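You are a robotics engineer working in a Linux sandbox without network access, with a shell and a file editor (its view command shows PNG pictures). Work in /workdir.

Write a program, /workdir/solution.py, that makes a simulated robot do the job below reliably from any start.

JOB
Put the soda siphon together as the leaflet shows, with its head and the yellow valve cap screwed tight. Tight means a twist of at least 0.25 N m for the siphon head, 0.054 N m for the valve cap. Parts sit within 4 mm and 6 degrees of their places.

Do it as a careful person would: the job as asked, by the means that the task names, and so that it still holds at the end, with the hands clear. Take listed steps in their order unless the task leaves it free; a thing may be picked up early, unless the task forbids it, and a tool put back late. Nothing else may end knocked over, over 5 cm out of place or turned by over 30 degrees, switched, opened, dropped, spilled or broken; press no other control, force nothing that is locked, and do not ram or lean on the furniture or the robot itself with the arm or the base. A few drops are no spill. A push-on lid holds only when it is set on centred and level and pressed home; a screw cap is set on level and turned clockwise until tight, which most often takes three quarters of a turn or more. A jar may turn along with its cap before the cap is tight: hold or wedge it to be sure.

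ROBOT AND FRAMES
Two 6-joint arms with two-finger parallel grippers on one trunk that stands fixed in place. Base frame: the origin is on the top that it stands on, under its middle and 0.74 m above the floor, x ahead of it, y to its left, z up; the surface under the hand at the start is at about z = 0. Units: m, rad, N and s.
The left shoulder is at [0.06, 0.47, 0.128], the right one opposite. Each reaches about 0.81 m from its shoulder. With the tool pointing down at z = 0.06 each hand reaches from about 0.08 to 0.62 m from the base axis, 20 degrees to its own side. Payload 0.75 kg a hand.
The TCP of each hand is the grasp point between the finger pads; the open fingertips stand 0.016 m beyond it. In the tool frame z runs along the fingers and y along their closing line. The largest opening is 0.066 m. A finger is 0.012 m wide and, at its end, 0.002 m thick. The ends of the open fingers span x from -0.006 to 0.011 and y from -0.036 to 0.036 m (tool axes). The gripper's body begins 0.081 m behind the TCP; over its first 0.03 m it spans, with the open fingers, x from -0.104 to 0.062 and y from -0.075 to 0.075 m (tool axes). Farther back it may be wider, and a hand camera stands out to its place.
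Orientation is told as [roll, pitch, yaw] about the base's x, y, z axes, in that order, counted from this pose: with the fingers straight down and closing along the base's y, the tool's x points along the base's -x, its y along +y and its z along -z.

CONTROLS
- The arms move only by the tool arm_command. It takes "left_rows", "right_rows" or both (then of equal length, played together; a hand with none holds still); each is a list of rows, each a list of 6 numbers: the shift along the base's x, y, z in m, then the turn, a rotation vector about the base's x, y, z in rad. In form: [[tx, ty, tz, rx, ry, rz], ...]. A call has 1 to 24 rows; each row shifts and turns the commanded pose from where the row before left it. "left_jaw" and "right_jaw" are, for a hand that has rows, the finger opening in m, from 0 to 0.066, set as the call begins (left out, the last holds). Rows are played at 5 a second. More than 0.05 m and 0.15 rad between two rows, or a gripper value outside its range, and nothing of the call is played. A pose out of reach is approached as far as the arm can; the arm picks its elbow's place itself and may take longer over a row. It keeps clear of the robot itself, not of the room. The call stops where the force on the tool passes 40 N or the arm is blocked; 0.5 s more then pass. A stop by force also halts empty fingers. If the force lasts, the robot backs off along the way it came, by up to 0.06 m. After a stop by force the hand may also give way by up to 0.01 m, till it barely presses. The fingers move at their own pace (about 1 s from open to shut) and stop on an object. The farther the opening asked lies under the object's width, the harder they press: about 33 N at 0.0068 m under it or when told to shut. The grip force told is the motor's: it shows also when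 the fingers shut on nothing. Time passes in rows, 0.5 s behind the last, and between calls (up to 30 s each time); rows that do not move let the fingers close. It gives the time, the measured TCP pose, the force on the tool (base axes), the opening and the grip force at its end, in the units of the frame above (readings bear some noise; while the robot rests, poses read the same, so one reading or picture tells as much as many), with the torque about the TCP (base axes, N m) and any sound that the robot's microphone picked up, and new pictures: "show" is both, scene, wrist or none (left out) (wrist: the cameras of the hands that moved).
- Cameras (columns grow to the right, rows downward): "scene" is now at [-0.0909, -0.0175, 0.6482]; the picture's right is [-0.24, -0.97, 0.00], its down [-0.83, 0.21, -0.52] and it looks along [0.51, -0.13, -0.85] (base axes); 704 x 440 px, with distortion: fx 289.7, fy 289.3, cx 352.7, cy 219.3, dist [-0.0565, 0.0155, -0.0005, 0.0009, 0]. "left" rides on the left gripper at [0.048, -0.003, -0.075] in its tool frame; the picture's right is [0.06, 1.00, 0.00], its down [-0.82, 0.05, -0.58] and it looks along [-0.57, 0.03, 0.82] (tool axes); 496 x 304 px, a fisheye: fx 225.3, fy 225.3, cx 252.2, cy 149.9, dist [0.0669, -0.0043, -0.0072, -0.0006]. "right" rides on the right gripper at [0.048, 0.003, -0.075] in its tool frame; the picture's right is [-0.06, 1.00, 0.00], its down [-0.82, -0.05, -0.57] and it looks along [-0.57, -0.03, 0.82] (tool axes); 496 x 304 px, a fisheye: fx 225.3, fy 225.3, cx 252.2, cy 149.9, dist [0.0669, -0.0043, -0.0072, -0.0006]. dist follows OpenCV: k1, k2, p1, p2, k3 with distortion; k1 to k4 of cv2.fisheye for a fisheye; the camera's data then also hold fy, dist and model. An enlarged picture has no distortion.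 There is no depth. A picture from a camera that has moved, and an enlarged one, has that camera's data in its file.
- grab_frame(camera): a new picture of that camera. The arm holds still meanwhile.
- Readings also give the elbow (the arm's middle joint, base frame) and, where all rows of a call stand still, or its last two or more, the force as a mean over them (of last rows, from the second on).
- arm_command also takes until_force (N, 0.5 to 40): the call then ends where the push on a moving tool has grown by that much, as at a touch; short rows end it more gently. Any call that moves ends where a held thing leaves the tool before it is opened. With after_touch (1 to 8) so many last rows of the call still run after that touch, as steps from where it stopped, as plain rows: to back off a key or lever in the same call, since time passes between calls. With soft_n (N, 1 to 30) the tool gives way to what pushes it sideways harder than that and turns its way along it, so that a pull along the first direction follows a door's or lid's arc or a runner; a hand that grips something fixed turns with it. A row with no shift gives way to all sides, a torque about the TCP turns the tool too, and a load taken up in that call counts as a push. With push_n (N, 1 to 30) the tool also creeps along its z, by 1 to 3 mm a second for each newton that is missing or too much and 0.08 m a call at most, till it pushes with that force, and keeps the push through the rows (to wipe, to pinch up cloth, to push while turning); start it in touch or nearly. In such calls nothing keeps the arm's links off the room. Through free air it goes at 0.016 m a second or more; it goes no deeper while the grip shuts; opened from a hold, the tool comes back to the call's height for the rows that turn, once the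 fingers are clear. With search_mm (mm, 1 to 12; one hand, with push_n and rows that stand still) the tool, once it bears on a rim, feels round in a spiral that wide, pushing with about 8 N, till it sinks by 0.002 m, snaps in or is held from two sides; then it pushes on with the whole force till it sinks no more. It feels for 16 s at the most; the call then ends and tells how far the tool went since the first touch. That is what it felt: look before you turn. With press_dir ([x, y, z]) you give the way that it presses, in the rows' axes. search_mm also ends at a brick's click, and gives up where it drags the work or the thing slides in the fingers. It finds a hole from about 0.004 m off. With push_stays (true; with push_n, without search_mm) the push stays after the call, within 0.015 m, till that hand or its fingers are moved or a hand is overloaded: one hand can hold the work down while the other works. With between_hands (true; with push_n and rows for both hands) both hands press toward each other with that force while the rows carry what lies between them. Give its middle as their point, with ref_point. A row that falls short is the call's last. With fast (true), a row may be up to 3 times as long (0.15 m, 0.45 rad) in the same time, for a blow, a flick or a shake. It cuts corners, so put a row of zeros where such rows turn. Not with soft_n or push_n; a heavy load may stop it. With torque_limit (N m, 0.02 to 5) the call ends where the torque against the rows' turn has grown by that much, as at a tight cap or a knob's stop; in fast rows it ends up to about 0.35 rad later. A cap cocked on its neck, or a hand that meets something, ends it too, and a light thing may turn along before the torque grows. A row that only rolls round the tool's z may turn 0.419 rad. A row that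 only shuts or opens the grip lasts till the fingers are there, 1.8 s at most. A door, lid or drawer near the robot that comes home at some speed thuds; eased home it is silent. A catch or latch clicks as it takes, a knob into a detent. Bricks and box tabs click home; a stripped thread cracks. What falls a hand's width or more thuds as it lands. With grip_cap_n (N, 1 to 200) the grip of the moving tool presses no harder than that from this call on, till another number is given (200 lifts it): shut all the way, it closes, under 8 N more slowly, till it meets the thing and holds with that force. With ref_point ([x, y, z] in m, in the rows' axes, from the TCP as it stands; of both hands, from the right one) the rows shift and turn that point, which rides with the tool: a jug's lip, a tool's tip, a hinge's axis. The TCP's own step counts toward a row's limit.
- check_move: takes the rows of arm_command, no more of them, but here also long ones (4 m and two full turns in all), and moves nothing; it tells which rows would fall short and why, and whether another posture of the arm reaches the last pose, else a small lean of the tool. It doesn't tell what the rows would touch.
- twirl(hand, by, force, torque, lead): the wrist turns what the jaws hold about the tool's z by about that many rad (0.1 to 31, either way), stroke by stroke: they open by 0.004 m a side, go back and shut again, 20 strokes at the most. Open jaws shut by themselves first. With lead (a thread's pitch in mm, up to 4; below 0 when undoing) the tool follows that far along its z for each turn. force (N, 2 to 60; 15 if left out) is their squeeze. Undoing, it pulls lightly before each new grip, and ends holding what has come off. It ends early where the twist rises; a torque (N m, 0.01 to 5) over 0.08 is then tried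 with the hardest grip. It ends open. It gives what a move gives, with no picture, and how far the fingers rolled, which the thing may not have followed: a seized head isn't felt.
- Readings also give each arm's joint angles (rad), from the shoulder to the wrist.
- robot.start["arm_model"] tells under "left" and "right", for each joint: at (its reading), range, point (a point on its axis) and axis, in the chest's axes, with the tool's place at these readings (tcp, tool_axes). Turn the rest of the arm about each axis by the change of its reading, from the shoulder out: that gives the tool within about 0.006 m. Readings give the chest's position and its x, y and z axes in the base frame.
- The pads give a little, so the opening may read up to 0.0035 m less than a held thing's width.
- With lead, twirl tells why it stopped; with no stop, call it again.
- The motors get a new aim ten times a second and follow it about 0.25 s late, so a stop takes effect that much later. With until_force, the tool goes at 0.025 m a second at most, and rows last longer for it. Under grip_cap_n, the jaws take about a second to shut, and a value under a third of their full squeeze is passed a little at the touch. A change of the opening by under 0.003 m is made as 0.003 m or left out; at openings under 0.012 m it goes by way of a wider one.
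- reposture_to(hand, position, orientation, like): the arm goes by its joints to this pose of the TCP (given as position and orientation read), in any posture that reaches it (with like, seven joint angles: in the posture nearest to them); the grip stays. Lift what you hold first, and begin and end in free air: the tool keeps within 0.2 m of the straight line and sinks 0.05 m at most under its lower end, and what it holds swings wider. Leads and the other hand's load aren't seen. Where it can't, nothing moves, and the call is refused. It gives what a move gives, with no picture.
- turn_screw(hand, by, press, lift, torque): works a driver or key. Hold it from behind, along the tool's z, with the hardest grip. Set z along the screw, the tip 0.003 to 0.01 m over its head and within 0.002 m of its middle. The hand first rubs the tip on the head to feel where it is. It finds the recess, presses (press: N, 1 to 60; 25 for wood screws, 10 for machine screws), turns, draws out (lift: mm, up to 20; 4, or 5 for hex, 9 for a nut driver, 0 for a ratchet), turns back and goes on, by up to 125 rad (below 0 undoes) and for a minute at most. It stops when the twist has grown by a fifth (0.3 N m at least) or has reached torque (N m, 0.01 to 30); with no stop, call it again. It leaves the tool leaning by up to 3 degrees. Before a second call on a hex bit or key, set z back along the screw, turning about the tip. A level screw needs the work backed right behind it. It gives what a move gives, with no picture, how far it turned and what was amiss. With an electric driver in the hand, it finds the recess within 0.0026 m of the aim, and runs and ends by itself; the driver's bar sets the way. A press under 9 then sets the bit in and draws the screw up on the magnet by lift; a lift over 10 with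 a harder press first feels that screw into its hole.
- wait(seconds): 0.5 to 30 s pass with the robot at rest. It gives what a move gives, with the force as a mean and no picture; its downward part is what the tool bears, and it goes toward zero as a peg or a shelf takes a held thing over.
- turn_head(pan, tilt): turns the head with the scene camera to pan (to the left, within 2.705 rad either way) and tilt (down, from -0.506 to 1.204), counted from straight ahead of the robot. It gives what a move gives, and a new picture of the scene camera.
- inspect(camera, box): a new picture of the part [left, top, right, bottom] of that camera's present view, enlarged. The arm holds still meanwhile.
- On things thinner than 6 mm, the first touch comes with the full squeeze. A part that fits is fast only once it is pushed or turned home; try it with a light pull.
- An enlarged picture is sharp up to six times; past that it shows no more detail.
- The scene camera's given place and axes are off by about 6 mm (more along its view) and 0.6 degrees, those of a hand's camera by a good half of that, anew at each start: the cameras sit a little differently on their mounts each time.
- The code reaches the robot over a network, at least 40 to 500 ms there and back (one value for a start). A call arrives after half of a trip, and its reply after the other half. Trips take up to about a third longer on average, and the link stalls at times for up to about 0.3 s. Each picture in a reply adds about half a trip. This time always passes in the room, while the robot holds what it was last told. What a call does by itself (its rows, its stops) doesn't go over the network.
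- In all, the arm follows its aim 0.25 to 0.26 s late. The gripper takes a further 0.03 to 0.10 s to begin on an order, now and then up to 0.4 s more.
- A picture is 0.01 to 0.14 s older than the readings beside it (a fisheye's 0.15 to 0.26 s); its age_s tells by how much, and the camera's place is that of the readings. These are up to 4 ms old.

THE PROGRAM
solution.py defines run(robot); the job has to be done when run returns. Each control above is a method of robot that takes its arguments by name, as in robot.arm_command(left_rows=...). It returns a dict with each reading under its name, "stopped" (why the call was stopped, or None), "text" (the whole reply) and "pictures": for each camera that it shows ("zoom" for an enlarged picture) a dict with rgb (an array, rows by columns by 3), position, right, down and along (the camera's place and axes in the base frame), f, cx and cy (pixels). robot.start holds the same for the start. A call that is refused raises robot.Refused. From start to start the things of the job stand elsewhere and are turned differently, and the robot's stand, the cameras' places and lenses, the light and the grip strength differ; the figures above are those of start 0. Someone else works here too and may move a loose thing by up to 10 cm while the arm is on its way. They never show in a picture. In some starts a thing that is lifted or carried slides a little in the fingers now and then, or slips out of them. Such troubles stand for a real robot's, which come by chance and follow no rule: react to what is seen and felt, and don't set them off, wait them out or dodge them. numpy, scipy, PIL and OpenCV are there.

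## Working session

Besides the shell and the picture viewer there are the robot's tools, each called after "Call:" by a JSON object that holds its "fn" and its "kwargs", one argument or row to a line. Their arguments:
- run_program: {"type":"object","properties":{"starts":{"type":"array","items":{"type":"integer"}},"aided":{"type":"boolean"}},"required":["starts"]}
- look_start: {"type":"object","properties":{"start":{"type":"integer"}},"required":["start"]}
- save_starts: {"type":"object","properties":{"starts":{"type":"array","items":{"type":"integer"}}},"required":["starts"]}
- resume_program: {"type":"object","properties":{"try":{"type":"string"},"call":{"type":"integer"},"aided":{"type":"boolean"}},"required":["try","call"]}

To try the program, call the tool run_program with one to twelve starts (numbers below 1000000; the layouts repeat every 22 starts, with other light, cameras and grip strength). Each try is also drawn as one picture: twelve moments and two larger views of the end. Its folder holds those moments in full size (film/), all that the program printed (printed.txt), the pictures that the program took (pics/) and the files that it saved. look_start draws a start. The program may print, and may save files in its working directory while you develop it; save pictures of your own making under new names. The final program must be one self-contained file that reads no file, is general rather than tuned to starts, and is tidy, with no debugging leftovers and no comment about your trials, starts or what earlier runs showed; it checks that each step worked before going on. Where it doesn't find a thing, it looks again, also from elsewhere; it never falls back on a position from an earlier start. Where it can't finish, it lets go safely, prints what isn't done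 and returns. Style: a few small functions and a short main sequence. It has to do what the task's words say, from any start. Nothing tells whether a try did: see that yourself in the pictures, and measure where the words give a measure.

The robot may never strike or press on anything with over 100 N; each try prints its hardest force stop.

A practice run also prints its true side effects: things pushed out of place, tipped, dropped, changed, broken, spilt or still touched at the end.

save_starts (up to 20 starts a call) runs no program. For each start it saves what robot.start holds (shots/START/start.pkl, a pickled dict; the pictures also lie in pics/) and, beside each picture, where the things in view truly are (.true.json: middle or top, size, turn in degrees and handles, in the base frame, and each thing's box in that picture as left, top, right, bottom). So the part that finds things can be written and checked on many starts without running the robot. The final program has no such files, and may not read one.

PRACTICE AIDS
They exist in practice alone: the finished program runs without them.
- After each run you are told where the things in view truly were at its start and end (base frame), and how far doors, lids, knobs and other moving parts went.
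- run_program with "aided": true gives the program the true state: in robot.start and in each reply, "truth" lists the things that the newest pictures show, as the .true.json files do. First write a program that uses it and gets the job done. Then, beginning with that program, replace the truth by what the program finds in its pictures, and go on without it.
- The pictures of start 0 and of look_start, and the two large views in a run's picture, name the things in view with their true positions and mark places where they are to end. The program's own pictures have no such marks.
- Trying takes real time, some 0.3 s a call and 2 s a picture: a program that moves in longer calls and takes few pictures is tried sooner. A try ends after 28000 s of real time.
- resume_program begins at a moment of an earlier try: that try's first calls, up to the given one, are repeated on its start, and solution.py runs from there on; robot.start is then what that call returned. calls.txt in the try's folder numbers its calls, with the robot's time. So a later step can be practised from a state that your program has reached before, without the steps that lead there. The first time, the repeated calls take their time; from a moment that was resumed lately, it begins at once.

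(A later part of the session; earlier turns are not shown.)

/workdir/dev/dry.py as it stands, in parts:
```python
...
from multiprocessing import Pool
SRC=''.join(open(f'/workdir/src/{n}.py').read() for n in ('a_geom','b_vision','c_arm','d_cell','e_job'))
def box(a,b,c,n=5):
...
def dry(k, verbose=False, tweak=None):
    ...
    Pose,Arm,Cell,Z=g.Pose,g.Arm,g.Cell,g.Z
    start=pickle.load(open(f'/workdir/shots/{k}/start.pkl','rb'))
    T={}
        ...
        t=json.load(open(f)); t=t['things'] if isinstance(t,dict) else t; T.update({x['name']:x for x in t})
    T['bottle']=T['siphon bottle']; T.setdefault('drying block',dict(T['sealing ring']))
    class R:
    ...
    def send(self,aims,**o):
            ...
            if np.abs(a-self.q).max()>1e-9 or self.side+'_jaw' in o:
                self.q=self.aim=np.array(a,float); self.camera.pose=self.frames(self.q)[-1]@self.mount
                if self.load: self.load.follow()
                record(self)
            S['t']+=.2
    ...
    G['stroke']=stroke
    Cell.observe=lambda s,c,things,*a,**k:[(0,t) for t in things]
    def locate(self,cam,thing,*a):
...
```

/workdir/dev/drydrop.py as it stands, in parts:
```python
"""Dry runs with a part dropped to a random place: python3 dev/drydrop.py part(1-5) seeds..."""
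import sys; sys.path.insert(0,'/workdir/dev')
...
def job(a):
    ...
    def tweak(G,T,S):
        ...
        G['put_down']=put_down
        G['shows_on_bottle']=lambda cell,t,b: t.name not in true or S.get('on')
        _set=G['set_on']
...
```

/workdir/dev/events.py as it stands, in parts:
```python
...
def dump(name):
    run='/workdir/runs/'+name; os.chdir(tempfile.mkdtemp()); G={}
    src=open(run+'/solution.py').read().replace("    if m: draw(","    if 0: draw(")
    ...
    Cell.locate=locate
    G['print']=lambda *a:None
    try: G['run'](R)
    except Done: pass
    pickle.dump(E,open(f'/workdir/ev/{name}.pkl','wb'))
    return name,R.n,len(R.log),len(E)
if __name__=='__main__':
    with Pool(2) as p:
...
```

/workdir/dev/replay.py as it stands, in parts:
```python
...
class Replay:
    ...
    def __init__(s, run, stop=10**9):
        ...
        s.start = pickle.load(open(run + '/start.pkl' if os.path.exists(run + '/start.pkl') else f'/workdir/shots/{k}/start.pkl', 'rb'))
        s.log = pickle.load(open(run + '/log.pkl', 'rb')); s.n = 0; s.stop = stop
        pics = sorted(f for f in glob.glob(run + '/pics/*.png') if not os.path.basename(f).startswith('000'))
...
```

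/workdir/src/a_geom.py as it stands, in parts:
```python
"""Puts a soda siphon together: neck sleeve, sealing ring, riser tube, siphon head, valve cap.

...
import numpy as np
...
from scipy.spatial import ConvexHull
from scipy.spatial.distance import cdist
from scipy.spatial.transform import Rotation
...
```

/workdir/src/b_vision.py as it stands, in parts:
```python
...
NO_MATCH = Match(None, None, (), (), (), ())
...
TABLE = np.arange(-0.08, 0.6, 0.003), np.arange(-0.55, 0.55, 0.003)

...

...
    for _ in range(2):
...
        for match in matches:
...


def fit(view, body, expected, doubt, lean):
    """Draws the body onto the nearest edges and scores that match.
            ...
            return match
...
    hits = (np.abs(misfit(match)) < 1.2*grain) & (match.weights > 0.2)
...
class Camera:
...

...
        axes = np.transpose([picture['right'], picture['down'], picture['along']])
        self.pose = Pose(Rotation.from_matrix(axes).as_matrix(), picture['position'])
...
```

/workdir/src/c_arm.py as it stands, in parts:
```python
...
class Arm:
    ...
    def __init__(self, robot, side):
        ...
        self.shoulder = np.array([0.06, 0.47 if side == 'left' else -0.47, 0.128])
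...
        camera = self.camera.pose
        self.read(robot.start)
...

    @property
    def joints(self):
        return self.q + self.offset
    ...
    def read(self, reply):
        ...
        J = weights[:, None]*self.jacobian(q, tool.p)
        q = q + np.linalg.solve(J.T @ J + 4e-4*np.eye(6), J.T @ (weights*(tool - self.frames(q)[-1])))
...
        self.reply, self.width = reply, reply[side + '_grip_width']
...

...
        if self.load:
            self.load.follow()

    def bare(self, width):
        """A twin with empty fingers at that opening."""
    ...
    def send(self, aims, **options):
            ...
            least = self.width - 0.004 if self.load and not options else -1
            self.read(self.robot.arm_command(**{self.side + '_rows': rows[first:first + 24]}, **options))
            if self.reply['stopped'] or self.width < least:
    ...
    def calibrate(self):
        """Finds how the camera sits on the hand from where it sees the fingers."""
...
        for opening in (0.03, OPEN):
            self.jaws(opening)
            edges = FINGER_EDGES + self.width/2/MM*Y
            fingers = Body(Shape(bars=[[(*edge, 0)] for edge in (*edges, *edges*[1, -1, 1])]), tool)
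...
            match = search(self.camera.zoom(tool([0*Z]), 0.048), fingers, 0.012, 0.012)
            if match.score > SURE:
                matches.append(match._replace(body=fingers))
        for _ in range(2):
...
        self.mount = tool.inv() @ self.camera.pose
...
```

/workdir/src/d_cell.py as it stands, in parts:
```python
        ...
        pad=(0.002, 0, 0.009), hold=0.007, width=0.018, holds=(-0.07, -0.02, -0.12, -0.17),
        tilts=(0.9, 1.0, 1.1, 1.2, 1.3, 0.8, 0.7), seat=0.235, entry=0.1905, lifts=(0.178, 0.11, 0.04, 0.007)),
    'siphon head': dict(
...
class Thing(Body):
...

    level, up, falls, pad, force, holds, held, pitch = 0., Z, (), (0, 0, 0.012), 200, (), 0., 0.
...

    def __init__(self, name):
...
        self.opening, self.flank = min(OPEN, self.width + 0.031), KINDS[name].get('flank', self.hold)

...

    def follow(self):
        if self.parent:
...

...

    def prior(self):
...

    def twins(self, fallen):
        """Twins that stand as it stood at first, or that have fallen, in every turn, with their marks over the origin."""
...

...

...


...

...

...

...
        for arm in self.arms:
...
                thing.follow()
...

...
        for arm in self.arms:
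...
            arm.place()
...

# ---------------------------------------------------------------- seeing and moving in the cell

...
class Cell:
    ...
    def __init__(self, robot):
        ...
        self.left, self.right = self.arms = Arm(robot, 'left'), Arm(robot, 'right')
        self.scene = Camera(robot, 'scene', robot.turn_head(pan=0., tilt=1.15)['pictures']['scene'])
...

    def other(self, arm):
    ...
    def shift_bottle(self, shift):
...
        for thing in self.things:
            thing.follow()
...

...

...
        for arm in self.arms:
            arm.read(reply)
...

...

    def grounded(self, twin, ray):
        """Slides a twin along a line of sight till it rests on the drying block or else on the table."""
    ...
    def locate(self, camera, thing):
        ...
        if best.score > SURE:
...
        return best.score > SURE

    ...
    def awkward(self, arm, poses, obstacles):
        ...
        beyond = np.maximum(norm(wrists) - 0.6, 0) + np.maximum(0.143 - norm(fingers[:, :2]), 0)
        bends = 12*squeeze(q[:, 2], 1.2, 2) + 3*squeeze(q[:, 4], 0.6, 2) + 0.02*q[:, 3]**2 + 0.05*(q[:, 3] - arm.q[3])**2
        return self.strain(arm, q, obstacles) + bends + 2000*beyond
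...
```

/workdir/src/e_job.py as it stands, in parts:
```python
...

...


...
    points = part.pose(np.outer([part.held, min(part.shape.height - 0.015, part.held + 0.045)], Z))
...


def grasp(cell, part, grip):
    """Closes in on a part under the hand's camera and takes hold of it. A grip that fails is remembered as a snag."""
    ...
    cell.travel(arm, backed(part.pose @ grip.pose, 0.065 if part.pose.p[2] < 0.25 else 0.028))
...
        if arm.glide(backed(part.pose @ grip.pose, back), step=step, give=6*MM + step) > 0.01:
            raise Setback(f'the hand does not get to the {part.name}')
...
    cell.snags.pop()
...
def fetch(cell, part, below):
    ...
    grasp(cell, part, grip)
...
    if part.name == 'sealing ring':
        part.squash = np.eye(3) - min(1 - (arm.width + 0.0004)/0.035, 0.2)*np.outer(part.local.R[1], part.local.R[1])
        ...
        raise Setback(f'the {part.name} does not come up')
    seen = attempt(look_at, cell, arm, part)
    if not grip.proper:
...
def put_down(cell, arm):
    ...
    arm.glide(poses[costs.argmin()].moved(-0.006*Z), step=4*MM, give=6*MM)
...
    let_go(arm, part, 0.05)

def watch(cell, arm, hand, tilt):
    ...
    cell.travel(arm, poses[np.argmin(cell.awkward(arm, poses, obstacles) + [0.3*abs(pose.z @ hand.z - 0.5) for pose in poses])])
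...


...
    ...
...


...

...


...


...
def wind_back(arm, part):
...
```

```bash
cd /workdir; cat > /tmp/e3.py <<'EOF'
exec(open('dev/ed.py').read())
# ---- vision
between(B,"def adjust(","def fit(",'''def adjust(matches, mover, expected, covariance, slack=np.inf):
    """Moves the body or the camera of some matches from around its expected pose till they agree."""
    for _ in range(2):
        normal = np.linalg.inv(covariance)
        pull = normal @ (expected - mover.pose)
        for match in matches:
            error = misfit(match)
            rates = match.view.rates(match.body.pose(match.points), match.normals, mover.pose.p)*(1 if mover is match.body else -1)
            weighted = rates.T*match.weights/(1 + (error/slack)**2)**2/6
            normal, pull = normal + weighted @ rates, pull + weighted @ error
        mover.pose = mover.pose.moved(*np.split(np.linalg.solve(normal, pull), 2))


''')
sub(B,"adjust([match], {body: (expected, body.play(doubt, lean, 2*lean))}, 0.35*reach, 2)","adjust([match], body, expected, body.play(doubt, lean, 2*lean), 0.35*reach)")
sub(B,"SURE = 0.5\n","SURE, LIKELY = 0.5, 0.4  # the least scores for a thing that is searched for, and for one that is expected\n")
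sub(B,'''    """One of the robot's cameras, at its best known pose."""

    def __init__(self, robot, name, picture):
        self.robot, self.name, self.lens = robot, name, picture
''','''    """One of the robot's cameras, at its best known pose; its parent is the arm that it rides on."""

    def __init__(self, robot, name, picture, parent=None):
        self.robot, self.name, self.lens, self.parent = robot, name, picture, parent
''')
# ---- arm
between(C,"        self.offset = np.zeros(6)\n        self.camera, self.mount","    @property\n    def joints",'''        self.offset, self.q, self.travelled = np.zeros(6), np.zeros(6), 0.
        self.camera, self.mount, self.load = Camera(robot, side, robot.start['pictures'][side], self), Pose(), None
        camera = self.camera.pose
        self.read(robot.start)
        self.aim, self.mount = self.solve(Pose(DOWN, self.pose.p)), self.pose.inv() @ camera

''')
between(C,"        self.q = q + np.linalg.solve","    def bare(",'''        q = q + np.linalg.solve(J.T @ J + 4e-4*np.eye(6), J.T @ (weights*(tool - self.frames(q)[-1])))
        self.q, self.travelled = q, self.travelled + norm(q - self.q)
        self.reply, self.width = reply, reply[side + '_grip_width']
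        self.place()

    def place(self):
        self.pose = self.frames(self.joints)[-1]
        self.camera.pose = self.pose @ self.mount
        if self.load:
            self.load.follow()

''')
between(C,"        matches, prior = [], {self.camera","",'''        matches, camera, tool = [], self.camera.pose, self.pose
        for opening in (0.03, OPEN):
            self.jaws(opening)
            edges = FINGER_EDGES + self.width/2/MM*Y
            fingers = Body(Shape(bars=[[(*edge, 0)] for edge in (*edges, *edges*[1, -1, 1])]), tool)
            self.camera.pose = camera
            match = search(self.camera.zoom(tool([0*Z]), 0.048), fingers, 0.012, 0.012)
            if match.score > SURE:
                matches.append(match._replace(body=fingers))
        for _ in range(2):
            adjust(matches, self.camera, camera, spread(0.004, 0.007))
        self.mount = tool.inv() @ self.camera.pose
        self.place()


''')
sub(C,"JOINT_DOUBT = np.diag(np.array([0.015, 0.03, 0.03, 0.04, 0.05, 0.04])**2)\n","")
# ---- cell
sub(D,"    level, up, falls, pad, force, holds, held, pitch = 0., Z, (), (0, 0, 0.012), 200, (), 0., 0.\n",
      "    level, up, falls, pad, force, holds, held, pitch = 0., Z, (), (0, 0, 0.012), 200, (), 0., 0.\n    pose, parent, local, handled, fitted, tracked = None, None, None, False, False, False\n")
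sub(D,'''        self.name, self.pose, self.parent, self.local, self.handled, self.fitted = name, None, None, None, False, False
        vars(self).update(KINDS[name])
''','''        vars(self).update(KINDS[name], name=name)
''')
between(D,"    def attach(self, parent):","    def follow(self):",'''    def put(self, pose, parent=None):
        """Takes it to be at that pose, or to be lost, and to ride on that parent."""
        self.pose, self.parent, self.local, self.tracked = pose, parent, parent and parent.pose.inv() @ pose, False

''')
between(D,"    def prior(self, doubt):","    def twins(",'''    def settle(self):
        """Sets it down on what it rests on, unless it may still be on its way."""
        if self.fitted or not self.parent:
            self.put(self.upright([*self.pose.p[:2], self.level], self.up), self.parent)

    def prior(self):
        """The covariance of its pose, in its own axes, before it is looked at."""
        aside = MM if self.fitted else 6*MM
        play = self.play([aside, aside, 0.3*MM], 0.005, 0.3) + spread(0, norm(self.up[:2])*np.r_[.03, .03, .3])
        axes = np.kron(np.eye(2), self.pose.R)
        return axes.T @ (self.play(3*MM, 0.04, 0.12) if self.parent and not self.fitted else play) @ axes

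''')
between(D,"# ---------------------------------------------------------------- seeing and moving in the cell","SPINS =",'''# ---------------------------------------------------------------- keeping track

SCENE_DOUBT, JOINT_DOUBT = spread(0.006, 0.01), np.diag(np.array([0.015, 0.03, 0.03, 0.04, 0.05, 0.04])**2)


class Tracker:
    """A Kalman filter over the scene camera's pose, the offsets of the arms' joints and each thing's pose on its parent."""

    def __init__(self, scene, arms, things):
        self.scene, self.arms, self.things = scene, arms, things
        self.slots = {item: slice(6*i, 6*i + 6) for i, item in enumerate([scene, *arms, *things])}
        self.covariance = block_diag(SCENE_DOUBT, JOINT_DOUBT, JOINT_DOUBT, *np.zeros((len(things), 6, 6)))

    def loosen(self, item, covariance):
        self.covariance[self.slots[item], self.slots[item]] += covariance

    def age(self, cameras, things, afresh):
        """Allows for what may have shifted since the last look; afresh, for much more."""
        self.loosen(self.scene, SCENE_DOUBT*(0.05 if afresh and self.scene in cameras else 1e-4))
        for arm in self.arms:
            self.loosen(arm, JOINT_DOUBT*(0.3 if afresh and arm.camera in cameras else 3e-4 + 0.05*min(arm.travelled, 4)**0.5))
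            arm.travelled = 0.
        for thing in (thing for thing in self.things if thing.pose):
            if not thing.tracked or afresh and thing in things:
                thing.follow()
                thing.settle()
                self.covariance[self.slots[thing]] = self.covariance[:, self.slots[thing]] = 0
                self.loosen(thing, thing.prior()*(3 if afresh and not thing.fitted else 1))
            elif thing in things:
                self.loosen(thing, thing.prior()*(0.1 if thing.parent else 0.02))
            thing.tracked = True
        self.shift(np.zeros(len(self.covariance)))

    def shift(self, change):
        steps = {item: Pose(rotation(change[slot][3:]), change[slot][:3]) for item, slot in self.slots.items()}
        self.scene.pose = self.scene.pose @ steps[self.scene]
        for arm in self.arms:
            arm.offset = arm.offset + change[self.slots[arm]]
            arm.place()
        for thing in (thing for thing in self.things if thing.pose):
            thing.pose, thing.local = thing.pose @ steps[thing], thing.parent and thing.local @ steps[thing]
            thing.follow()

    def sway(self, item, point):
        """How a point that rides on a camera, an arm or a thing shifts and turns as the state changes."""
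        rates = self.sway(item.parent, point) if getattr(item, 'parent', None) else np.zeros((6, len(self.covariance)))
        if item in self.arms:
            rates[:, self.slots[item]] = item.jacobian(item.joints, point)
        elif item in self.slots:
            rates[:, self.slots[item]] = np.kron(np.eye(2), item.pose.R)
            rates[:3, self.slots[item]][:, 3:] = np.cross(item.pose.R.T, point - item.pose.p).T
        return rates

    def doubt(self, item, other, point):
        """How far, at worst, two items may be off against each other at a point."""
        rates = (self.sway(item, point) - self.sway(other, point))[:3]
        return 2.5*np.linalg.eigvalsh(rates @ self.covariance @ rates.T)[-1]**0.5

    def absorb(self, match):
        """Makes all poses agree with a match, unless it is too much at odds with them; gives whether it did."""
        view, thing, change = match.view, match.body, np.zeros(len(self.covariance))
        weights = match.weights/(6 + match.weights.sum()*(0.15*MM/view.scale(thing))**2)
        for _ in range(3):
            rates = view.rates(thing.pose(match.points), match.normals, thing.pose.p)
            rates = rates @ (self.sway(thing, thing.pose.p) - self.sway(view.eye, thing.pose.p))
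            news, pull = misfit(match) + rates @ change, self.covariance @ rates.T*weights
            gain = np.linalg.solve(np.eye(len(change)) + pull @ rates, pull)
            self.shift(gain @ news - change)
            change = gain @ news
        if news*weights @ (news - rates @ change) > 25:
            self.shift(-change)
            return False
        self.covariance -= gain @ rates @ self.covariance
        self.covariance = (self.covariance + self.covariance.T)/2
        return True


# ---------------------------------------------------------------- seeing and moving in the cell

''')
sub(A,"from scipy.spatial import ConvexHull\n","from scipy.linalg import block_diag\nfrom scipy.spatial import ConvexHull\n")
sub(D,"tilt=1.15)['pictures']['scene'])\n","tilt=1.15)['pictures']['scene'])\n        self.tracker = Tracker(self.scene, self.arms, self.things)\n")
sub(D,"        self.bottle.pose = self.bottle.pose.moved(shift)\n","        self.bottle.put(self.bottle.pose.moved(shift))\n")
between(D,"    def observe(","    def grounded(",'''    def observe(self, cameras, things, points, radius, afresh=False):
        """Looks at the points with each camera, for the things and for what is on the bottle along with that.

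        The things that are hardest to mistake come first, and narrow the search for the rest. Gives those seen."""
        reply, middle, seen = self.robot.wait(seconds=0.5), np.mean(points, 0), []
        for arm in self.arms:
            arm.read(reply)
        things = [self.things[i] for i in (4, 2, 1, 0, 3, 5) if self.things[i] in things or self.things[i].parent in things]
        self.tracker.age(cameras, things, afresh)
        views = [camera.zoom(np.array(points), radius + max(self.reach(camera, thing, middle) for thing in things)) for camera in cameras]
        for _, thing, view in product(range(2), things, filter(None, views)):
            if (thing, view) not in seen:
                reach = self.reach(view.eye, thing, middle)
                match = search(view, self.subject(view.eye, thing), reach, (0.03 + 2.4*reach)*(2 if thing.parent else 1))
                if match.score > LIKELY + 4*reach and self.tracker.absorb(match._replace(body=thing)):
                    seen.append((thing, view))
        return [thing for thing, _ in seen]

    def reach(self, camera, thing, point):
        return np.clip(self.tracker.doubt(thing, camera, point), 3*MM, 0.028)

''')
between(D,"            thing.pose, thing.up, thing.level, thing.sunk = best","        return best.score > SURE",'''            thing.up, thing.level, thing.sunk = best.body.up, best.body.level, best.body.sunk
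            thing.put(best.body.pose)
            self.tracker.age([], [thing], True)
            self.tracker.absorb(best._replace(body=thing))
''')
sub(D,"4*squeeze(q[:, 2], 1, 2)","12*squeeze(q[:, 2], 1.2, 2)")
sub(D,"tilts=(0.9, 0.8, 0.7, 1.0, 1.1, 1.2, 1.3)","tilts=(0.9, 1.0, 1.1, 1.2, 1.3, 0.8, 0.7)")
# ---- job
between(J,"def look_at(","def grasp(",'''def look(cell, cameras, thing, points, radius):
    """Looks for a thing where it is expected and, failing that, all around there."""
    if not any(cell.observe(cameras, [thing], points, radius, afresh) for afresh in (False, True)):
        raise Setback(f'the {thing.name} is not where it was seen')


def look_at(cell, arm, part):
    points = part.pose(np.outer([part.held, min(part.shape.height - 0.015, part.held + 0.045)], Z))
    look(cell, [arm.camera], part, points, min(part.shape.radius + 0.014, 0.033))


''')
sub(J,"""    for back, doubt, step in ((0.025, WIDE, 7*MM), (0., FAIR, 3*MM), (0., CLOSE, 3*MM)):
        look_at(cell, arm, part, doubt)""","""    for back, step in ((0.025, 7*MM), (0., 3*MM), (0., 3*MM)):
        look_at(cell, arm, part)""")
sub(J,"clamp(arm, part, part.width - 0.0065 if grip.hold == part.hold else EMPTY)","clamp(arm, part, 0.84*part.width if grip.hold == part.hold else EMPTY)")
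sub(J,"clamp(arm, part, part.width - 0.0065)","clamp(arm, part, 0.84*part.width)")
sub(J,"    part.attach(arm)\n","    part.put(part.pose, arm)\n")
sub(J,"attempt(look_at, cell, arm, part, FAIR)","attempt(look_at, cell, arm, part)")
sub(J,"    part.pose = part.parent = None\n    let_go","    part.put(None)\n    let_go")
between(J,"    if not cell.observe([arm.camera], [cell.bottle]","def set_on(",'''    look(cell, [arm.camera], cell.bottle, cell.bottle.pose([0.2*Z]), 0.05)


def line_up(cell, arm, part, below, lift):
    """Looks from all sides; gives the tool's pose, and the point to steer, for the part at lift over its seat."""
    mouth = seat_of(part, below) + (part.entry - part.depth(Z))*Z
    for afresh in False, True:
        seen = cell.observe(cell.cameras, [cell.bottle, part], [mouth - 0.015*Z, mouth + 0.025*Z], 0.035, afresh)
        if part in seen and cell.tracker.doubt(part, below, mouth) < 0.003 or rise(part) < part.entry:
            goal = part.upright(seat_of(part, below if part.entry - lift < 0.03 else cell.bottle) + lift*Z)
            return goal @ part.local.inv(), part.local(-min(part.entry, lift)*Z)
    raise Setback(f'the cameras do not show the {part.name} over the {below.name}')


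''')
sub(J,"    look_at(cell, arm, part, FAIR)\n","    look_at(cell, arm, part)\n")
for w in (', WIDE)',', FAIR)',', CLOSE)'):
    s=open(J).read(); import re
    s=re.sub(r'(line_up\([^\n]*?)'+re.escape(w),r'\1)',s); open(J,'w').write(s)
between(J,"def expect_seated(","def is_seated(",'''def expect_seated(cell, part, below):
    part.up, part.squash = Z, np.eye(3)
    part.put(part.upright(seat_of(part, below)), cell.bottle)


def shows_on_bottle(cell, part):
    looks = (cell.observe(cell.cameras, [cell.bottle], part.pose([0*Z]), 0.04, afresh) for afresh in (False, True))
    return any(part in seen and rise(part) > -0.0026 for seen in looks)


''')
sub(J,"""        part.pose = part.at(arm.pose @ held).upright(seat_of(part, below) + height*Z)
        part.attach(cell.bottle)
""","""        part.put(part.at(arm.pose @ held).upright(seat_of(part, below) + height*Z), cell.bottle)
""")
sub(J,"    part.attach(cell.bottle)\n    if not ready","    part.put(part.pose, cell.bottle)\n    if not ready")
sub(J,"""        if (not free or twist""","""        if arm.width < 0.84*part.width:
            raise Setback(f'the fingers slipped off the {part.name}')
        if (not free or twist""")
sub(J,"""            expect_seated(cell, part, cell.bottle)
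            if not over_bottle:
                part.pose = part.parent = None
""","""            expect_seated(cell, part, cell.bottle)
            if not over_bottle:
                part.put(None)
""")
sub(J,"        cell.park(arm)\n        arm.offset = np.zeros(6)\n","        cell.park(arm)\n")
between(J,"def find(","def run(",'''def find(cell, thing):
    """Looks for a thing on the table with the scene camera; gives whether it was found."""
    stayed = thing.pose and cell.observe([cell.scene], [thing], thing.pose([thing.mark[0]*Z]), 2*thing.mark[1], True)
    return stayed or cell.locate(cell.scene, thing)


def find_on_bottle(cell, arm, part, below):
    expect_seated(cell, part, below)
    watch(cell, arm, cell.other(arm).pose, -1.9 if arm is cell.left else 0.7)
    if not shows_on_bottle(cell, part):
        part.put(None)
    cell.park(arm)
    return part.parent is cell.bottle


def survey(cell, part, below):
    """Starts over: frees the hands, unless the part is still well held, and finds everything anew."""
    slid = part.parent in cell.arms and part.parent.width > EMPTY and not attempt(look_at, cell, part.parent, part)
    (clear_hands if slid else back_off)(cell)
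    if not find(cell, cell.bottle):
        seek(cell, cell.bottle)
    if part.parent is cell.bottle:
        find_on_bottle(cell, cell.left, part, below)
    rest = sorted((thing for thing in cell.things[1:] if not thing.parent), key=lambda thing: -thing.level - thing.shape.height)
    if part in [thing for thing in rest if not find(cell, thing)]:
        if not (part.handled and find_on_bottle(cell, cell.right, part, below)):
            seek(cell, part)
    cell.place_block()


def fit_part(cell, part, below, afresh):
    if afresh or not (cell.bottle.pose and part.pose):
        survey(cell, part, below)
    if part.pitch:
        screw(cell, part, below)
    elif not (part.parent is cell.bottle and is_seated(cell, part)):
        stack(cell, part, below)
    if not (shows_on_bottle(cell, part) and is_seated(cell, part)):
        raise Setback(f'the {part.name} is not seen in its place')
    part.level, part.fitted, part.tracked = part.seat, True, False


''')
sub(J,"    part.up, part.squash = Z, np.eye(3)\n    part.put(part.upright(seat_of(part, below)), cell.bottle)","    part.up, part.squash = Z, np.eye(3)\n    part.put(Pose(rotation(arc(part.axes[:, 2], Z)) @ part.axes, seat_of(part, below)), cell.bottle)") if 0 else None
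sub(D,"        self.tracker = Tracker(self.scene, self.arms, self.things)\n","        self.cameras = self.left.camera, self.right.camera, self.scene\n        self.tracker = Tracker(self.scene, self.arms, self.things)\n")
EOF
python3 /tmp/e3.py; grep -n "attach\|WIDE\|FAIR\|CLOSE\|pose = part.parent" src/[a-e]_*.py; cat ev/out.txt
```

```text
multiprocessing.pool.RemoteTraceback: 
"""
Traceback (most recent call last):
  File "<string>", line 1534, in run
  File "<string>", line 1370, in run
  File "<string>", line 1370, in <genexpr>
  File "<string>", line 1521, in attempt
  File "<string>", line 1275, in attempt
  File "<string>", line 1519, in loud
  File "<string>", line 1528, in get_ready
  File "<string>", line 1284, in get_ready
  File "<string>", line 568, in move
  File "<string>", line 1463, in follow
  File "<string>", line 1390, in say
TypeError: dump.<locals>.<lambda>() got an unexpected keyword argument 'file'

During handling of the above exception, another exception occurred:

Traceback (most recent call last):
  File "/workdir/dev/events.py", line 44, in dump
    try: G['run'](R)
         ~~~~~~~~^^^
  File "<string>", line 1535, in run
  File "<string>", line 1390, in say
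TypeError: dump.<locals>.<lambda>() got an unexpected keyword argument 'file'
"""

The above exception was the direct cause of the following exception:

Traceback (most recent call last):
  File "/workdir/dev/events.py", line 50, in <module>
    for r in p.imap(dump,sys.argv[1:]): print(r,flush=True)
             ~~~~~~^^^^^^^^^^^^^^^^^^^
TypeError: dump.<locals>.<lambda>() got an unexpected keyword argument 'file'
```

```bash
cd /workdir; sed -i "s/G\['print'\]=lambda \*a:None/G['print']=lambda *a,**k:None/" dev/events.py; export OMP_NUM_THREADS=1 OPENBLAS_NUM_THREADS=1; nohup python3 dev/events.py 026_start221 026_start224 026_start234 026_start233 026_start241 026_start227 022_start30 022_start35 022_start24 022_start26 025_start45 > ev/out.txt 2>&1 &
cd /workdir; cat > /tmp/e4.py <<'EOF'
exec(open('dev/ed.py').read())
between(J,"def find_on_bottle(","def survey(",'''def find_on_bottle(cell, part, below):
    """Looks from two sides whether a part is on the bottle, however it is turned there; if not, it counts as lost."""
    for arm, tilt in (cell.left, -1.9), (cell.right, 0.7):
        expect_seated(cell, part, below)
        if not part.shape.round and (view := cell.scene.zoom(part.pose([0.04*Z]), 0.07)):
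            trials = [scatter(view, part.at(part.pose.moved(0.003*Z, spin*Z)), 0.01, 0, 4, 2) for spin in SPINS]
            part.put(part.at(max(sum(trials, []), key=lambda trial: trial[0])[1]).upright(part.pose.p), cell.bottle)
        watch(cell, arm, cell.other(arm).pose, tilt)
        shown = shows_on_bottle(cell, part)
        cell.park(arm)
        if shown:
            return
    part.put(None)


''')
between(J,"    if part.parent is cell.bottle:\n        find_on_bottle","    cell.place_block()",'''    if part.parent is cell.bottle:
        find_on_bottle(cell, part, below)
    for thing in sorted(cell.things[1:], key=lambda thing: -thing.level - thing.shape.height):
        if not (thing.parent or find(cell, thing)) and thing is part:
            seek(cell, part)
''')
# debug hooks
between(G,"_merge = merge","def mid(",'''_absorb = Tracker.absorb
def absorb(self, match):
    r = _absorb(self, match)
    if not r: DBG.setdefault('seen', []).append('ODDS')
    return r
Tracker.absorb = absorb
''')
sub(G,"{m and len(m.points) or 0} d{d:.1f}\")","{m and len(m.points) or 0} d{d:.1f}/{doubt*1e3:.0f}\")")
sub(G,"DBG['seen'] = []; r = _observe(self, cameras, things, *a, **k); s = ''","DBG['seen'] = ['AFRESH']*(a[2:] == (True,)); r = _observe(self, cameras, things, *a, **k); s = ''")
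sub(G,"    for t in things[-1:]:\n","    for t in [t for t in self.things if t.parent is self.bottle and things == [self.bottle]][-1:] or things[-1:]:\n")
sub(G,"block=P(cell.block))","block=P(cell.block), cov=cell.tracker.covariance.tolist())")
sub(G,"    cell.block = P(S.get('block')) or cell.block\n","    cell.block = P(S.get('block')) or cell.block\n    if 'cov' in S: cell.tracker.covariance = np.array(S['cov'])\n")
sub('dev/dry.py',"self.q=self.aim=np.array(a,float); self.camera.pose=self.frames(self.q)[-1]@self.mount\n                if self.load: self.load.follow()\n","self.q=self.aim=np.array(a,float); self.place()\n")
sub('dev/dry.py',"Cell.observe=lambda s,c,things,*a,**k:[(0,t) for t in things]","Cell.observe=lambda s,c,things,*a,**k:s.things; G['Tracker'].doubt=lambda *a:0; G['Camera'].zoom=lambda *a:None")
sub('dev/drydrop.py',"t.attach(cell.bottle)","t.put(t.pose,cell.bottle)")
sub('dev/drydrop.py',"lambda cell,t,b: t.name","lambda cell,t: t.name")
EOF
python3 /tmp/e4.py
cat > dev/shadow.py <<'EOF'
"""Feeds the looks of recorded runs (ev/RUN.pkl) to the present estimator. Logs to ev/RUN.txt"""
import sys, os, pickle, numpy as np
sys.path.insert(0,'/workdir/dev')
from replay import loadpic
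from multiprocessing import Pool
np.set_printoptions(precision=1,suppress=True,linewidth=250)
SRC=''.join(open(f'/workdir/src/{n}.py').read() for n in ('a_geom','b_vision','c_arm','d_cell','e_job'))
SRC=SRC.replace("        if news*weights @ (news - rates @ change) > ","        SURPRISE[0] = news*weights @ (news - rates @ change)\n        if SURPRISE[0] > ")
def shadow(name):
    G=dict(SURPRISE=[0]); exec(SRC,G); Pose,norm,Z=G['Pose'],G['norm'],G['Z']; run='/workdir/runs/'+name
    E=pickle.load(open(f'/workdir/ev/{name}.pkl','rb')); LOG=pickle.load(open(run+'/log.pkl','rb')); out=open(f'/workdir/ev/{name}.txt','w',buffering=1)
    S=dict(n=0); truth={}
    class R:
        start=pickle.load(open(run+'/start.pkl','rb'))
        def turn_head(s,**k): return dict(pictures=dict(scene=loadpic(run+'/pics/001_scene.png')))
        def wait(s,**k): return LOG[S['e']['n']-1][2]
    cell=G['Cell'](R()); P=lambda p:p and Pose(*p); T={t.name:t for t in cell.things}; N={None:None,'left':cell.left,'right':cell.right,**T}
    cams={c.name:c for c in cell.cameras}; cache={}
    def zoom(cam,*a):
        f=dict(S['e']['pics']).get(cam.name)
        if f and f not in cache: cache[f]=G['View'](loadpic(f),cam)
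        return f and cache[f]
    G['Camera'].zoom=zoom; words=[]; stats=[]; _s=G['search']
    def search(view,body,doubt,lean):
        m=_s(view,body,doubt,lean)
        if m.body and len(m.points):
            d=norm(m.body.pose(m.points.mean(0))-body.pose(m.points.mean(0)))*1e3
            words.append(f"{view.eye.name[0]}.{body.name.split()[-1][:3]} {m.score*100:.0f}/{len(m.points)} d{d:.1f}/{doubt*1e3:.0f}")
        return m
    G['search']=search; _a=G['Tracker'].absorb
    def absorb(s,m):
        r=_a(s,m); x=G['SURPRISE'][0]; stats.append(x)
        if words: words[-1]+=f" x{x:.0f}"*int(x>=5)+' ODDS'*(not r)
        return r
    G['Tracker'].absorb=absorb; fails=[]; retries=[]
    for e in E:
        while S['n']<e['n']-(e['kind']=='observe'):
            r=LOG[S['n']][2]; S['n']+=1
            for t in r.get('truth') or []: truth[t['name']]=t
            if LOG[S['n']-1][0] in('arm_command','wait'):
                for a in cell.arms: a.read(r)
        S['e']=e; cache.clear()
        if e['kind']=='shift':
            if e['shift'].any(): cell.shift_bottle(e['shift'])
        elif e['kind']=='attach':
            t=T[e['name']]; p=N[e['parent']]
            if p in cell.arms: t.put(t.pose,p); p.load=t
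            elif e['caller']=='fit_part': t.level,t.fitted,t.tracked=t.seat,True,False
            else:
                for a in cell.arms: a.load=None if a.load is t else a.load
                t.up=Z; t.squash=np.eye(3)
                if e['caller'] in('start_thread','screw'): t.put(t.pose,p)
                else:
                    below=T['siphon head'] if t.name=='valve cap' else p; L=P(e['local']); L=Pose(L.R,[0,0,L.p[2]]); pose=p.pose@L
                    t.put(Pose(pose.R,[*G['seat_of'](t,below)[:2],pose.p[2]]),p)
        elif e['kind']=='locate':
            t=T[e['name']]; s=e['after']['things'][t.name]; cam=cams[e['camera']]
            for a,m in zip(cell.arms,e['after']['mounts']): a.mount=P(m); a.place(); a.load=None if a.load is t else a.load
            t.up,t.level,t.sunk=s['up'],s['level'],s['sunk']; t.put(cam.pose@P(e['rel'])); cell.tracker.age([],[t],True); words.clear()
            ok=cell.tracker.absorb(G['Match'](G['View'](e['pic'],cam),t,*e['match']))
            print(e['n'],'locate',t.name,ok,f'x{stats[-1]:.0f}',t.pose.p*1e3,file=out)
        else:
            for a,m in zip(cell.arms,e['before']['mounts']): a.mount=P(m); a.place()
            for n,s in e['before']['things'].items():
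                t=T[n]; t.sunk,t.squash=s['sunk'],s['squash']
                if not s['pose']:
                    t.put(None)
                    for a in cell.arms: a.load=None if a.load is t else a.load
            things=[T[n] for n in e['things']]; part=things[-1]; kind=e['caller'][0]
            ask=[cell.bottle,part] if kind=='line_up' else [cell.bottle] if kind=='shows_on_bottle' else [part]
            for afresh in ((True,) if kind=='find' else (False,True)):
                words.clear(); seen=cell.observe([cams[c] for c,_ in e['pics']] ,ask,e['points'],e['radius'],afresh); extra=''
                ok=bool(seen)
                if kind=='line_up':
                    d=cell.tracker.doubt(part,things[-2],e['points'].mean(0)); ok=part in seen and d<.003 or G['rise'](part)<part.entry; extra=f' dbt{d*1e3:.1f}'
                if kind=='shows_on_bottle':
                    ok=part in seen and G['rise'](part)>-.0026; extra=f" seated {G['is_seated'](cell,part)}"
                ref=things[-2] if len(things)>1 else cell.bottle; A=e['after']['things']
                if ref.pose and A[ref.name]['pose']:
                    extra+=f" new {(part.pose.p-ref.pose.p)*1e3} old {(A[part.name]['pose'][1]-A[ref.name]['pose'][1])*1e3}"
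                if part is cell.bottle and 'siphon bottle' in truth: extra+=f" abs {part.pose.p[:2]*1e3-np.array(truth['siphon bottle']['centre'][:2])*1e3}"
                print(e['end'],kind[:5],'AFRESH'*afresh,'FAIL'*(not ok),', '.join(words),'|',extra,*[f'{a.side[0]}{np.degrees(a.offset)}' for a in cell.arms if e['pics'] and a.side==e['pics'][0][0]],file=out)
                if ok: break
            if afresh and kind!='find': (retries if ok else fails).append(e['end'])
    x=np.array(stats); return f"{name}: {len(x)} matches, surprise mean {x[x<25].mean():.1f} >10: {(x>10).sum()} >25: {(x>25).sum()} retries {retries} fails {fails}"
if __name__=='__main__':
    with Pool(2) as p:
        for r in p.imap(shadow,sys.argv[1:]): print(r,flush=True)
EOF
sleep 420; cat ev/out.txt
```

```text
('026_start221', 1229, 1229, 207)
('026_start224', 1029, 1029, 151)
```

```bash
cd /workdir; export OMP_NUM_THREADS=1 OPENBLAS_NUM_THREADS=1; time python3 dev/shadow.py 026_start221 2>&1 | tail -5; cut -c1-330 ev/026_start221.txt | head -48; cat ev/out.txt
```

```text
026_start221: 604 matches, surprise mean 2.1 >10: 73 >25: 47 retries [] fails [318, 322, 383, 499, 503, 509, 517, 567, 834, 836, 852]
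17 locate bottle True x2 [189.6 -58.3  -0. ]
23 locate riser tube True x0 [233.8  72.4 196.5]
26 locate siphon head True x1 [  37.6 -123.2    0. ]
28 locate neck sleeve True x0 [277.4 205.7  56. ]
30 locate sealing ring True x0 [255.2 139.   34. ]
32 locate valve cap True x0 [ 146.5 -232.2   -0. ]
37 look_   l.sle 89/209 d5.9/28 |  new [ 89.4 264.2  56.1] old [ 87.6 261.7  56.2] l[ 0.3 -0.2 -0.3 -1.3  0.4  1.2]
48 look_   l.sle 92/261 d1.4/9 |  new [ 89.2 264.   56.1] old [ 87.4 261.   56.2] l[ 0.5 -0.2 -0.1 -1.5  0.3  1.4]
60 look_   l.sle 95/269 d0.6/7 |  new [ 89.1 263.8  56.1] old [ 87.4 260.5  56.2] l[ 0.6 -0.2 -0.  -1.6  0.3  1.5]
78 look_   l.sle 84/299 d0.3/8 |  new [ 89.3 264.3  99.4] old [ 88.1 261.   99.7] l[ 0.6 -0.2 -0.  -1.6  0.3  1.5]
85 watch   r.bot 74/269 d11.4/28 |  new [0. 0. 0.] old [0. 0. 0.] r[ 0.   0.6  0.1  0.5  1.6 -1.5]
87 look_   l.sle 81/291 d0.0/3 |  new [ -0.9   6.  300. ] old [ -1.2   4.3 299.9] l[ 0.6 -0.2 -0.  -1.7  0.3  1.5]
91 line_   l.sle 78/292 d0.1/4, r.sle 90/92 d5.6/21, s.sle 56/125 d1.3/8, l.bot 85/205 d0.5/4, r.bot 79/213 d0.5/3, s.bot 85/204 d1.1/6 |  dbt1.4 new [ -1.7   7.1 303.3] old [ -1.3   7.1 303.2] l[ 0.8 -0.5  0.3 -2.7 -0.4  0.1]
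96 line_   l.sle 84/376 d0.2/3, r.sle 68/141 d2.2/7, s.sle 67/152 d0.5/6, l.bot 87/221 d0.3/3, r.bot 79/269 d0.7/3, s.bot 86/231 d0.2/5 |  dbt1.0 new [ -0.4   2.  284. ] old [ -0.1   2.3 283.9] l[ 0.8 -0.5  0.3 -2.7 -0.4  0.1]
106 line_   l.sle 84/388 d0.2/3, r.sle 62/176 d0.5/7, s.sle 67/161 d0.6/5, l.bot 85/242 d0.3/3, r.bot 77/251 d0.5/3, s.bot 84/233 d0.4/4 |  dbt1.0 new [ -0.5   0.2 278.7] old [ -0.3   0.5 278.7] l[ 0.8 -0.5  0.3 -2.7 -0.4  0.1]
117 line_   l.sle 70/309 d0.0/3, r.sle 47/160 d3.2/7, s.sle 60/115 d1.2/5, l.bot 76/232 d0.2/3, r.bot 70/224 d0.1/3, s.bot 84/213 d0.3/4 |  dbt0.9 new [ -1.   -1.  260.1] old [ -0.5  -1.  260. ] l[ 0.8 -0.5  0.3 -2.7 -0.3  0.1]
128 line_   l.sle 80/172 d0.1/3, r.sle 36/116 d0.9/8, s.sle 70/87 d1.4/8, l.bot 84/168 d0.3/5, r.bot 72/197 d0.2/3, s.bot 83/91 d0.3/4, r.sle 36/111 d0.3/3 |  dbt1.4 new [ -0.5  -1.  229.3] old [  0.2  -0.9 229.2] l[ 0.8 -0.5  0.3 -2.7 -0.4  0.1]
134 shows   l.sle 78/167 d1.1/11, r.sle 53/156 d2.2/6, s.sle 69/156 d0.2/5, l.bot 74/111 d0.2/4, r.bot 85/155 d1.1/3, s.bot 82/107 d0.5/3 |  seated True new [ -1.2  -0.7 222.2] old [ -1.1  -0.5 222.3] l[ 0.8 -0.5  0.2 -2.7 -0.3  0.1]
141 look_   l.rin 95/180 d1.8/13 |  new [ 68.  197.8  34.1] old [ 69.5 200.5  34. ] l[ 0.8 -0.4  0.3 -2.5 -0.3 -0.1]
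154 look_   l.rin 97/216 d0.2/8 |  new [ 68.  197.8  34.1] old [ 69.5 200.6  34. ] l[ 0.8 -0.4  0.3 -2.6 -0.3 -0. ]
165 look_   l.rin 96/221 d0.3/6 |  new [ 68.1 197.8  34.1] old [ 69.7 200.8  34. ] l[ 0.8 -0.4  0.3 -2.6 -0.3  0. ]
175 look_   l.rin 93/166 d1.3/8 |  new [ 68.  197.3  57.5] old [ 69.1 200.4  57.2] l[ 0.8 -0.4  0.3 -2.6 -0.3  0. ]
182 watch   r.sle 71/130 d6.9/26, r.bot 74/159 d2.4/7 |  new [0. 0. 0.] old [0. 0. 0.] r[-0.4 -0.1  0.   0.9  1.2 -2.1]
184 look_   l.rin 96/169 d0.3/4 |  new [ -7.3  -1.8 264. ] old [ -3.2   0.2 262.2] l[ 0.8 -0.5  0.4 -2.6 -0.4  0. ]
188 line_   l.rin 95/123 d0.1/5, r.rin 86/93 d2.8/18, s.rin 90/58 d1.2/8, l.sle 82/166 d0.6/4, r.sle 67/123 d0.7/4, s.sle 89/103 d0.4/4, l.bot 81/93 d0.1/3, r.bot 77/125 d1.6/3, s.bot 78/98 d0.2/3 |  dbt1.8 new [-6.7 -1.9 42.4] old [-6.5 -1.9 42.4] l[ 0.8 -0.5  0.4 -2.6 -0.5 -0.1]
193 line_   l.rin 97/158 d0.6/3, r.rin 79/129 d2.8/7, s.rin 87/72 d0.8/4, l.sle 75/128 d0.5/3, r.sle 68/162 d0.6/3, s.sle 90/118 d0.2/3, l.bot 79/126 d0.2/3, r.bot 79/146 d1.6/3, s.bot 85/101 d0.5/3 |  dbt0.9 new [ 1.   1.3 22.6] old [ 1.1  1.4 22.6] l[ 0.8 -0.5  0.4 -2.7 -0.5 -0.1]
203 line_   l.rin 94/160 d0.7/3, r.rin 74/136 d2.0/7, s.rin 98/74 d0.7/4, l.sle 73/126 d0.3/3, r.sle 69/147 d0.1/3, s.sle 89/106 d0.2/3, l.bot 76/131 d0.3/3, r.bot 88/157 d1.0/3, s.bot 84/101 d0.5/3 |  dbt0.8 new [-0.5 -0.3 17. ] old [-0.4 -0.2 17. ] l[ 0.8 -0.6  0.4 -2.6 -0.5 -0.1]
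210 line_   l.rin 91/139 d0.6/3, r.rin 89/118 d2.8/7, s.rin 91/70 d0.9/4, l.sle 78/80 d0.4/3, r.sle 58/88 d0.5/3, s.sle 84/75 d0.3/3, l.bot 80/117 d0.3/3, r.bot 78/149 d1.7/3, s.bot 82/92 d0.5/3 |  dbt0.7 new [0.3 0.3 7.6] old [0.2 0.3 7.6] l[ 0.8 -0.6  0.5 -2.6 -0.5 -0.1]
216 shows   l.rin 93/152 d0.9/11, r.rin 80/129 d1.2/7, s.rin 87/141 d1.5/4, l.sle 63/52 d3.0/4 x9, r.sle 83/72 d0.7/3, s.sle 76/61 d2.0/3 x19, l.bot 69/102 d2.7/3 x26 ODDS, r.bot 78/150 d0.9/3, s.bot 81/111 d0.8/3, l.bot 68/103 d2.5/3 x26 ODDS |  seated True new [0.7 1.3 4.2] old [0.7 1.5 0.9] l[ 0.8 -0.5  0.2 -2.5  0.1 -0.1]
223 find AFRESH  s.rin 85/101 d3.2/28, s.sle 65/40 d1.0/14, s.bot 87/189 d0.5/6 |  new [0. 0. 0.] old [0. 0. 0.]
228 watch   l.rin 100/104 d4.1/23, l.sle 63/56 d11.4/9 x18, l.bot 69/158 d11.7/7 x325 ODDS, l.bot 69/158 d11.6/7 x324 ODDS |  new [0. 0. 0.] old [0. 0. 0.] l[ 0.7 -1.4  0.1 -3.1 -0.5  0.1]
231 shows   l.rin 87/139 d0.8/9, s.rin 70/152 d10.6/7 x26 ODDS, l.sle 43/134 d5.3/7 x7, s.sle 61/91 d1.6/5, l.bot 48/143 d4.7/6 x55 ODDS, s.bot 88/123 d1.1/5, s.rin 66/152 d10.6/7 x104 ODDS, l.bot 46/143 d5.1/6 x60 ODDS |  seated False new [-2.2 -2.7 17.2] old [ 0.1 -0.4  5.1] l[ 0.9 -1.  -0.  -3.8  0.2  0.5]
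235 find AFRESH  s.tub 73/173 d1.2/27 |  new [ 45.5 130.9 196.5] old [ 45.7 140.9 196.6]
237 find AFRESH  s.hea 83/372 d1.1/28 |  new [-150.7  -64.6   -0. ] old [-148.6  -50.9    0.1]
239 find AFRESH  s.cap 100/75 d5.3/28 |  new [ -41.2 -173.8   -0. ] old [ -39.3 -158.1    0.1]
241 shows   s.rin 77/152 d12.9/10 x8, s.sle 34/76 d9.1/6, s.bot 86/128 d5.3/6 x22, s.sle 69/71 d1.3/6 |  seated False new [-6.   0.3 14.2] old [ 0.8 -0.7  3.9]
246 look_   l.tub 76/147 d3.5/28 |  new [ 44.8 131.4 196.6] old [ 44.2 137.9 196.5] l[ 0.8 -0.8 -0.  -3.5  0.2  0.7]
256 look_   l.tub 75/184 d1.6/8 |  new [ 44.7 131.4 196.6] old [ 44.6 138.1 196.5] l[ 0.8 -0.7  0.  -3.5  0.2  0.6]
271 look_   l.tub 80/178 d0.5/7 |  new [ 44.6 131.4 196.6] old [ 44.9 138.5 196.5] l[ 0.8 -0.6 -0.1 -3.6  0.3  0.6]
291 look_   l.tub 84/125 d0.4/8 |  new [ 45.8 132.2 241.1] old [ 45.5 138.9 242. ] l[ 0.8 -0.6 -0.1 -3.6  0.3  0.6]
296 look_   l.tub 68/100 d0.6/5 x6 |  new [ 19.9   4.9 471. ] old [ 16.8  12.1 479.7] l[ 0.8 -0.6 -0.1 -3.6  0.3  0.6]
302 find AFRESH  s.rin 87/105 d6.6/28, s.bot 77/170 d6.1/7 x22, s.sle 51/25 d5.5/6 x29 ODDS |  new [0. 0. 0.] old [0. 0. 0.]
304 find AFRESH  s.hea 82/361 d1.8/28 |  new [-150.6  -65.    -0. ] old [-150.   -56.2    0. ]
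306 find AFRESH  s.cap 95/82 d6.3/28 |  new [ -40.5 -174.    -0.1] old [ -40.5 -162.1   -0. ]
313 watch   r.rin 91/111 d3.7/21, r.sle 41/35 d4.1/8, r.bot 84/179 d1.9/8 x6, r.sle 78/53 d1.2/4 |  new [0. 0. 0.] old [0. 0. 0.] r[-0.6  0.3 -0.   1.3  1.5 -2.6]
315 look_   l.tub 83/128 d1.2/5 |  new [ -5.8  -0.5 470.2] old [ -0.1   3.2 461.5] l[ 0.8 -0.6 -0.  -3.6  0.3  0.6]
318 line_  FAIL r.rin 92/105 d1.1/4, s.rin 89/139 d1.4/7, r.sle 66/51 d1.3/4, s.sle 58/41 d2.4/6 x18, r.bot 81/121 d1.0/3, s.bot 92/103 d2.0/6 x13, r.tub 52/53 d4.9/28, s.tub 82/75 d20.8/22 |  dbt4.2 new [ -0.6  -0.9 241.6] old [  9.4  -3.5 222.9] r[-0.7  0.1 -0.2  1.6  1.5 -2.8]
318 line_ AFRESH FAIL r.rin 85/107 d3.7/28, s.rin 89/140 d1.3/17, r.sle 57/34 d4.5/9 x25 ODDS, s.sle 67/31 d4.7/7 x14, r.bot 73/130 d3.5/8 x15, s.bot 91/106 d1.9/6 x10, s.tub 84/73 d24.6/28, r.sle 44/36 d4.2/4 x54 ODDS, r.tub 65/54 d8.7/18 |  dbt5.0 new [ -0.8  -0.8 241.6] old [  9.4  -3.5 222.9] r[-0.7  0.1 -0.   1.6  1.4 -2.7]
('026_start221', 1229, 1229, 207)
('026_start224', 1029, 1029, 151)
('026_start234', 977, 977, 140)
('026_start233', 906, 906, 137)
('026_start241', 854, 854, 125)
('026_start227', 807, 807, 119)
real	7m54.407s
user	5m14.751s
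sys	0m0.438s
```

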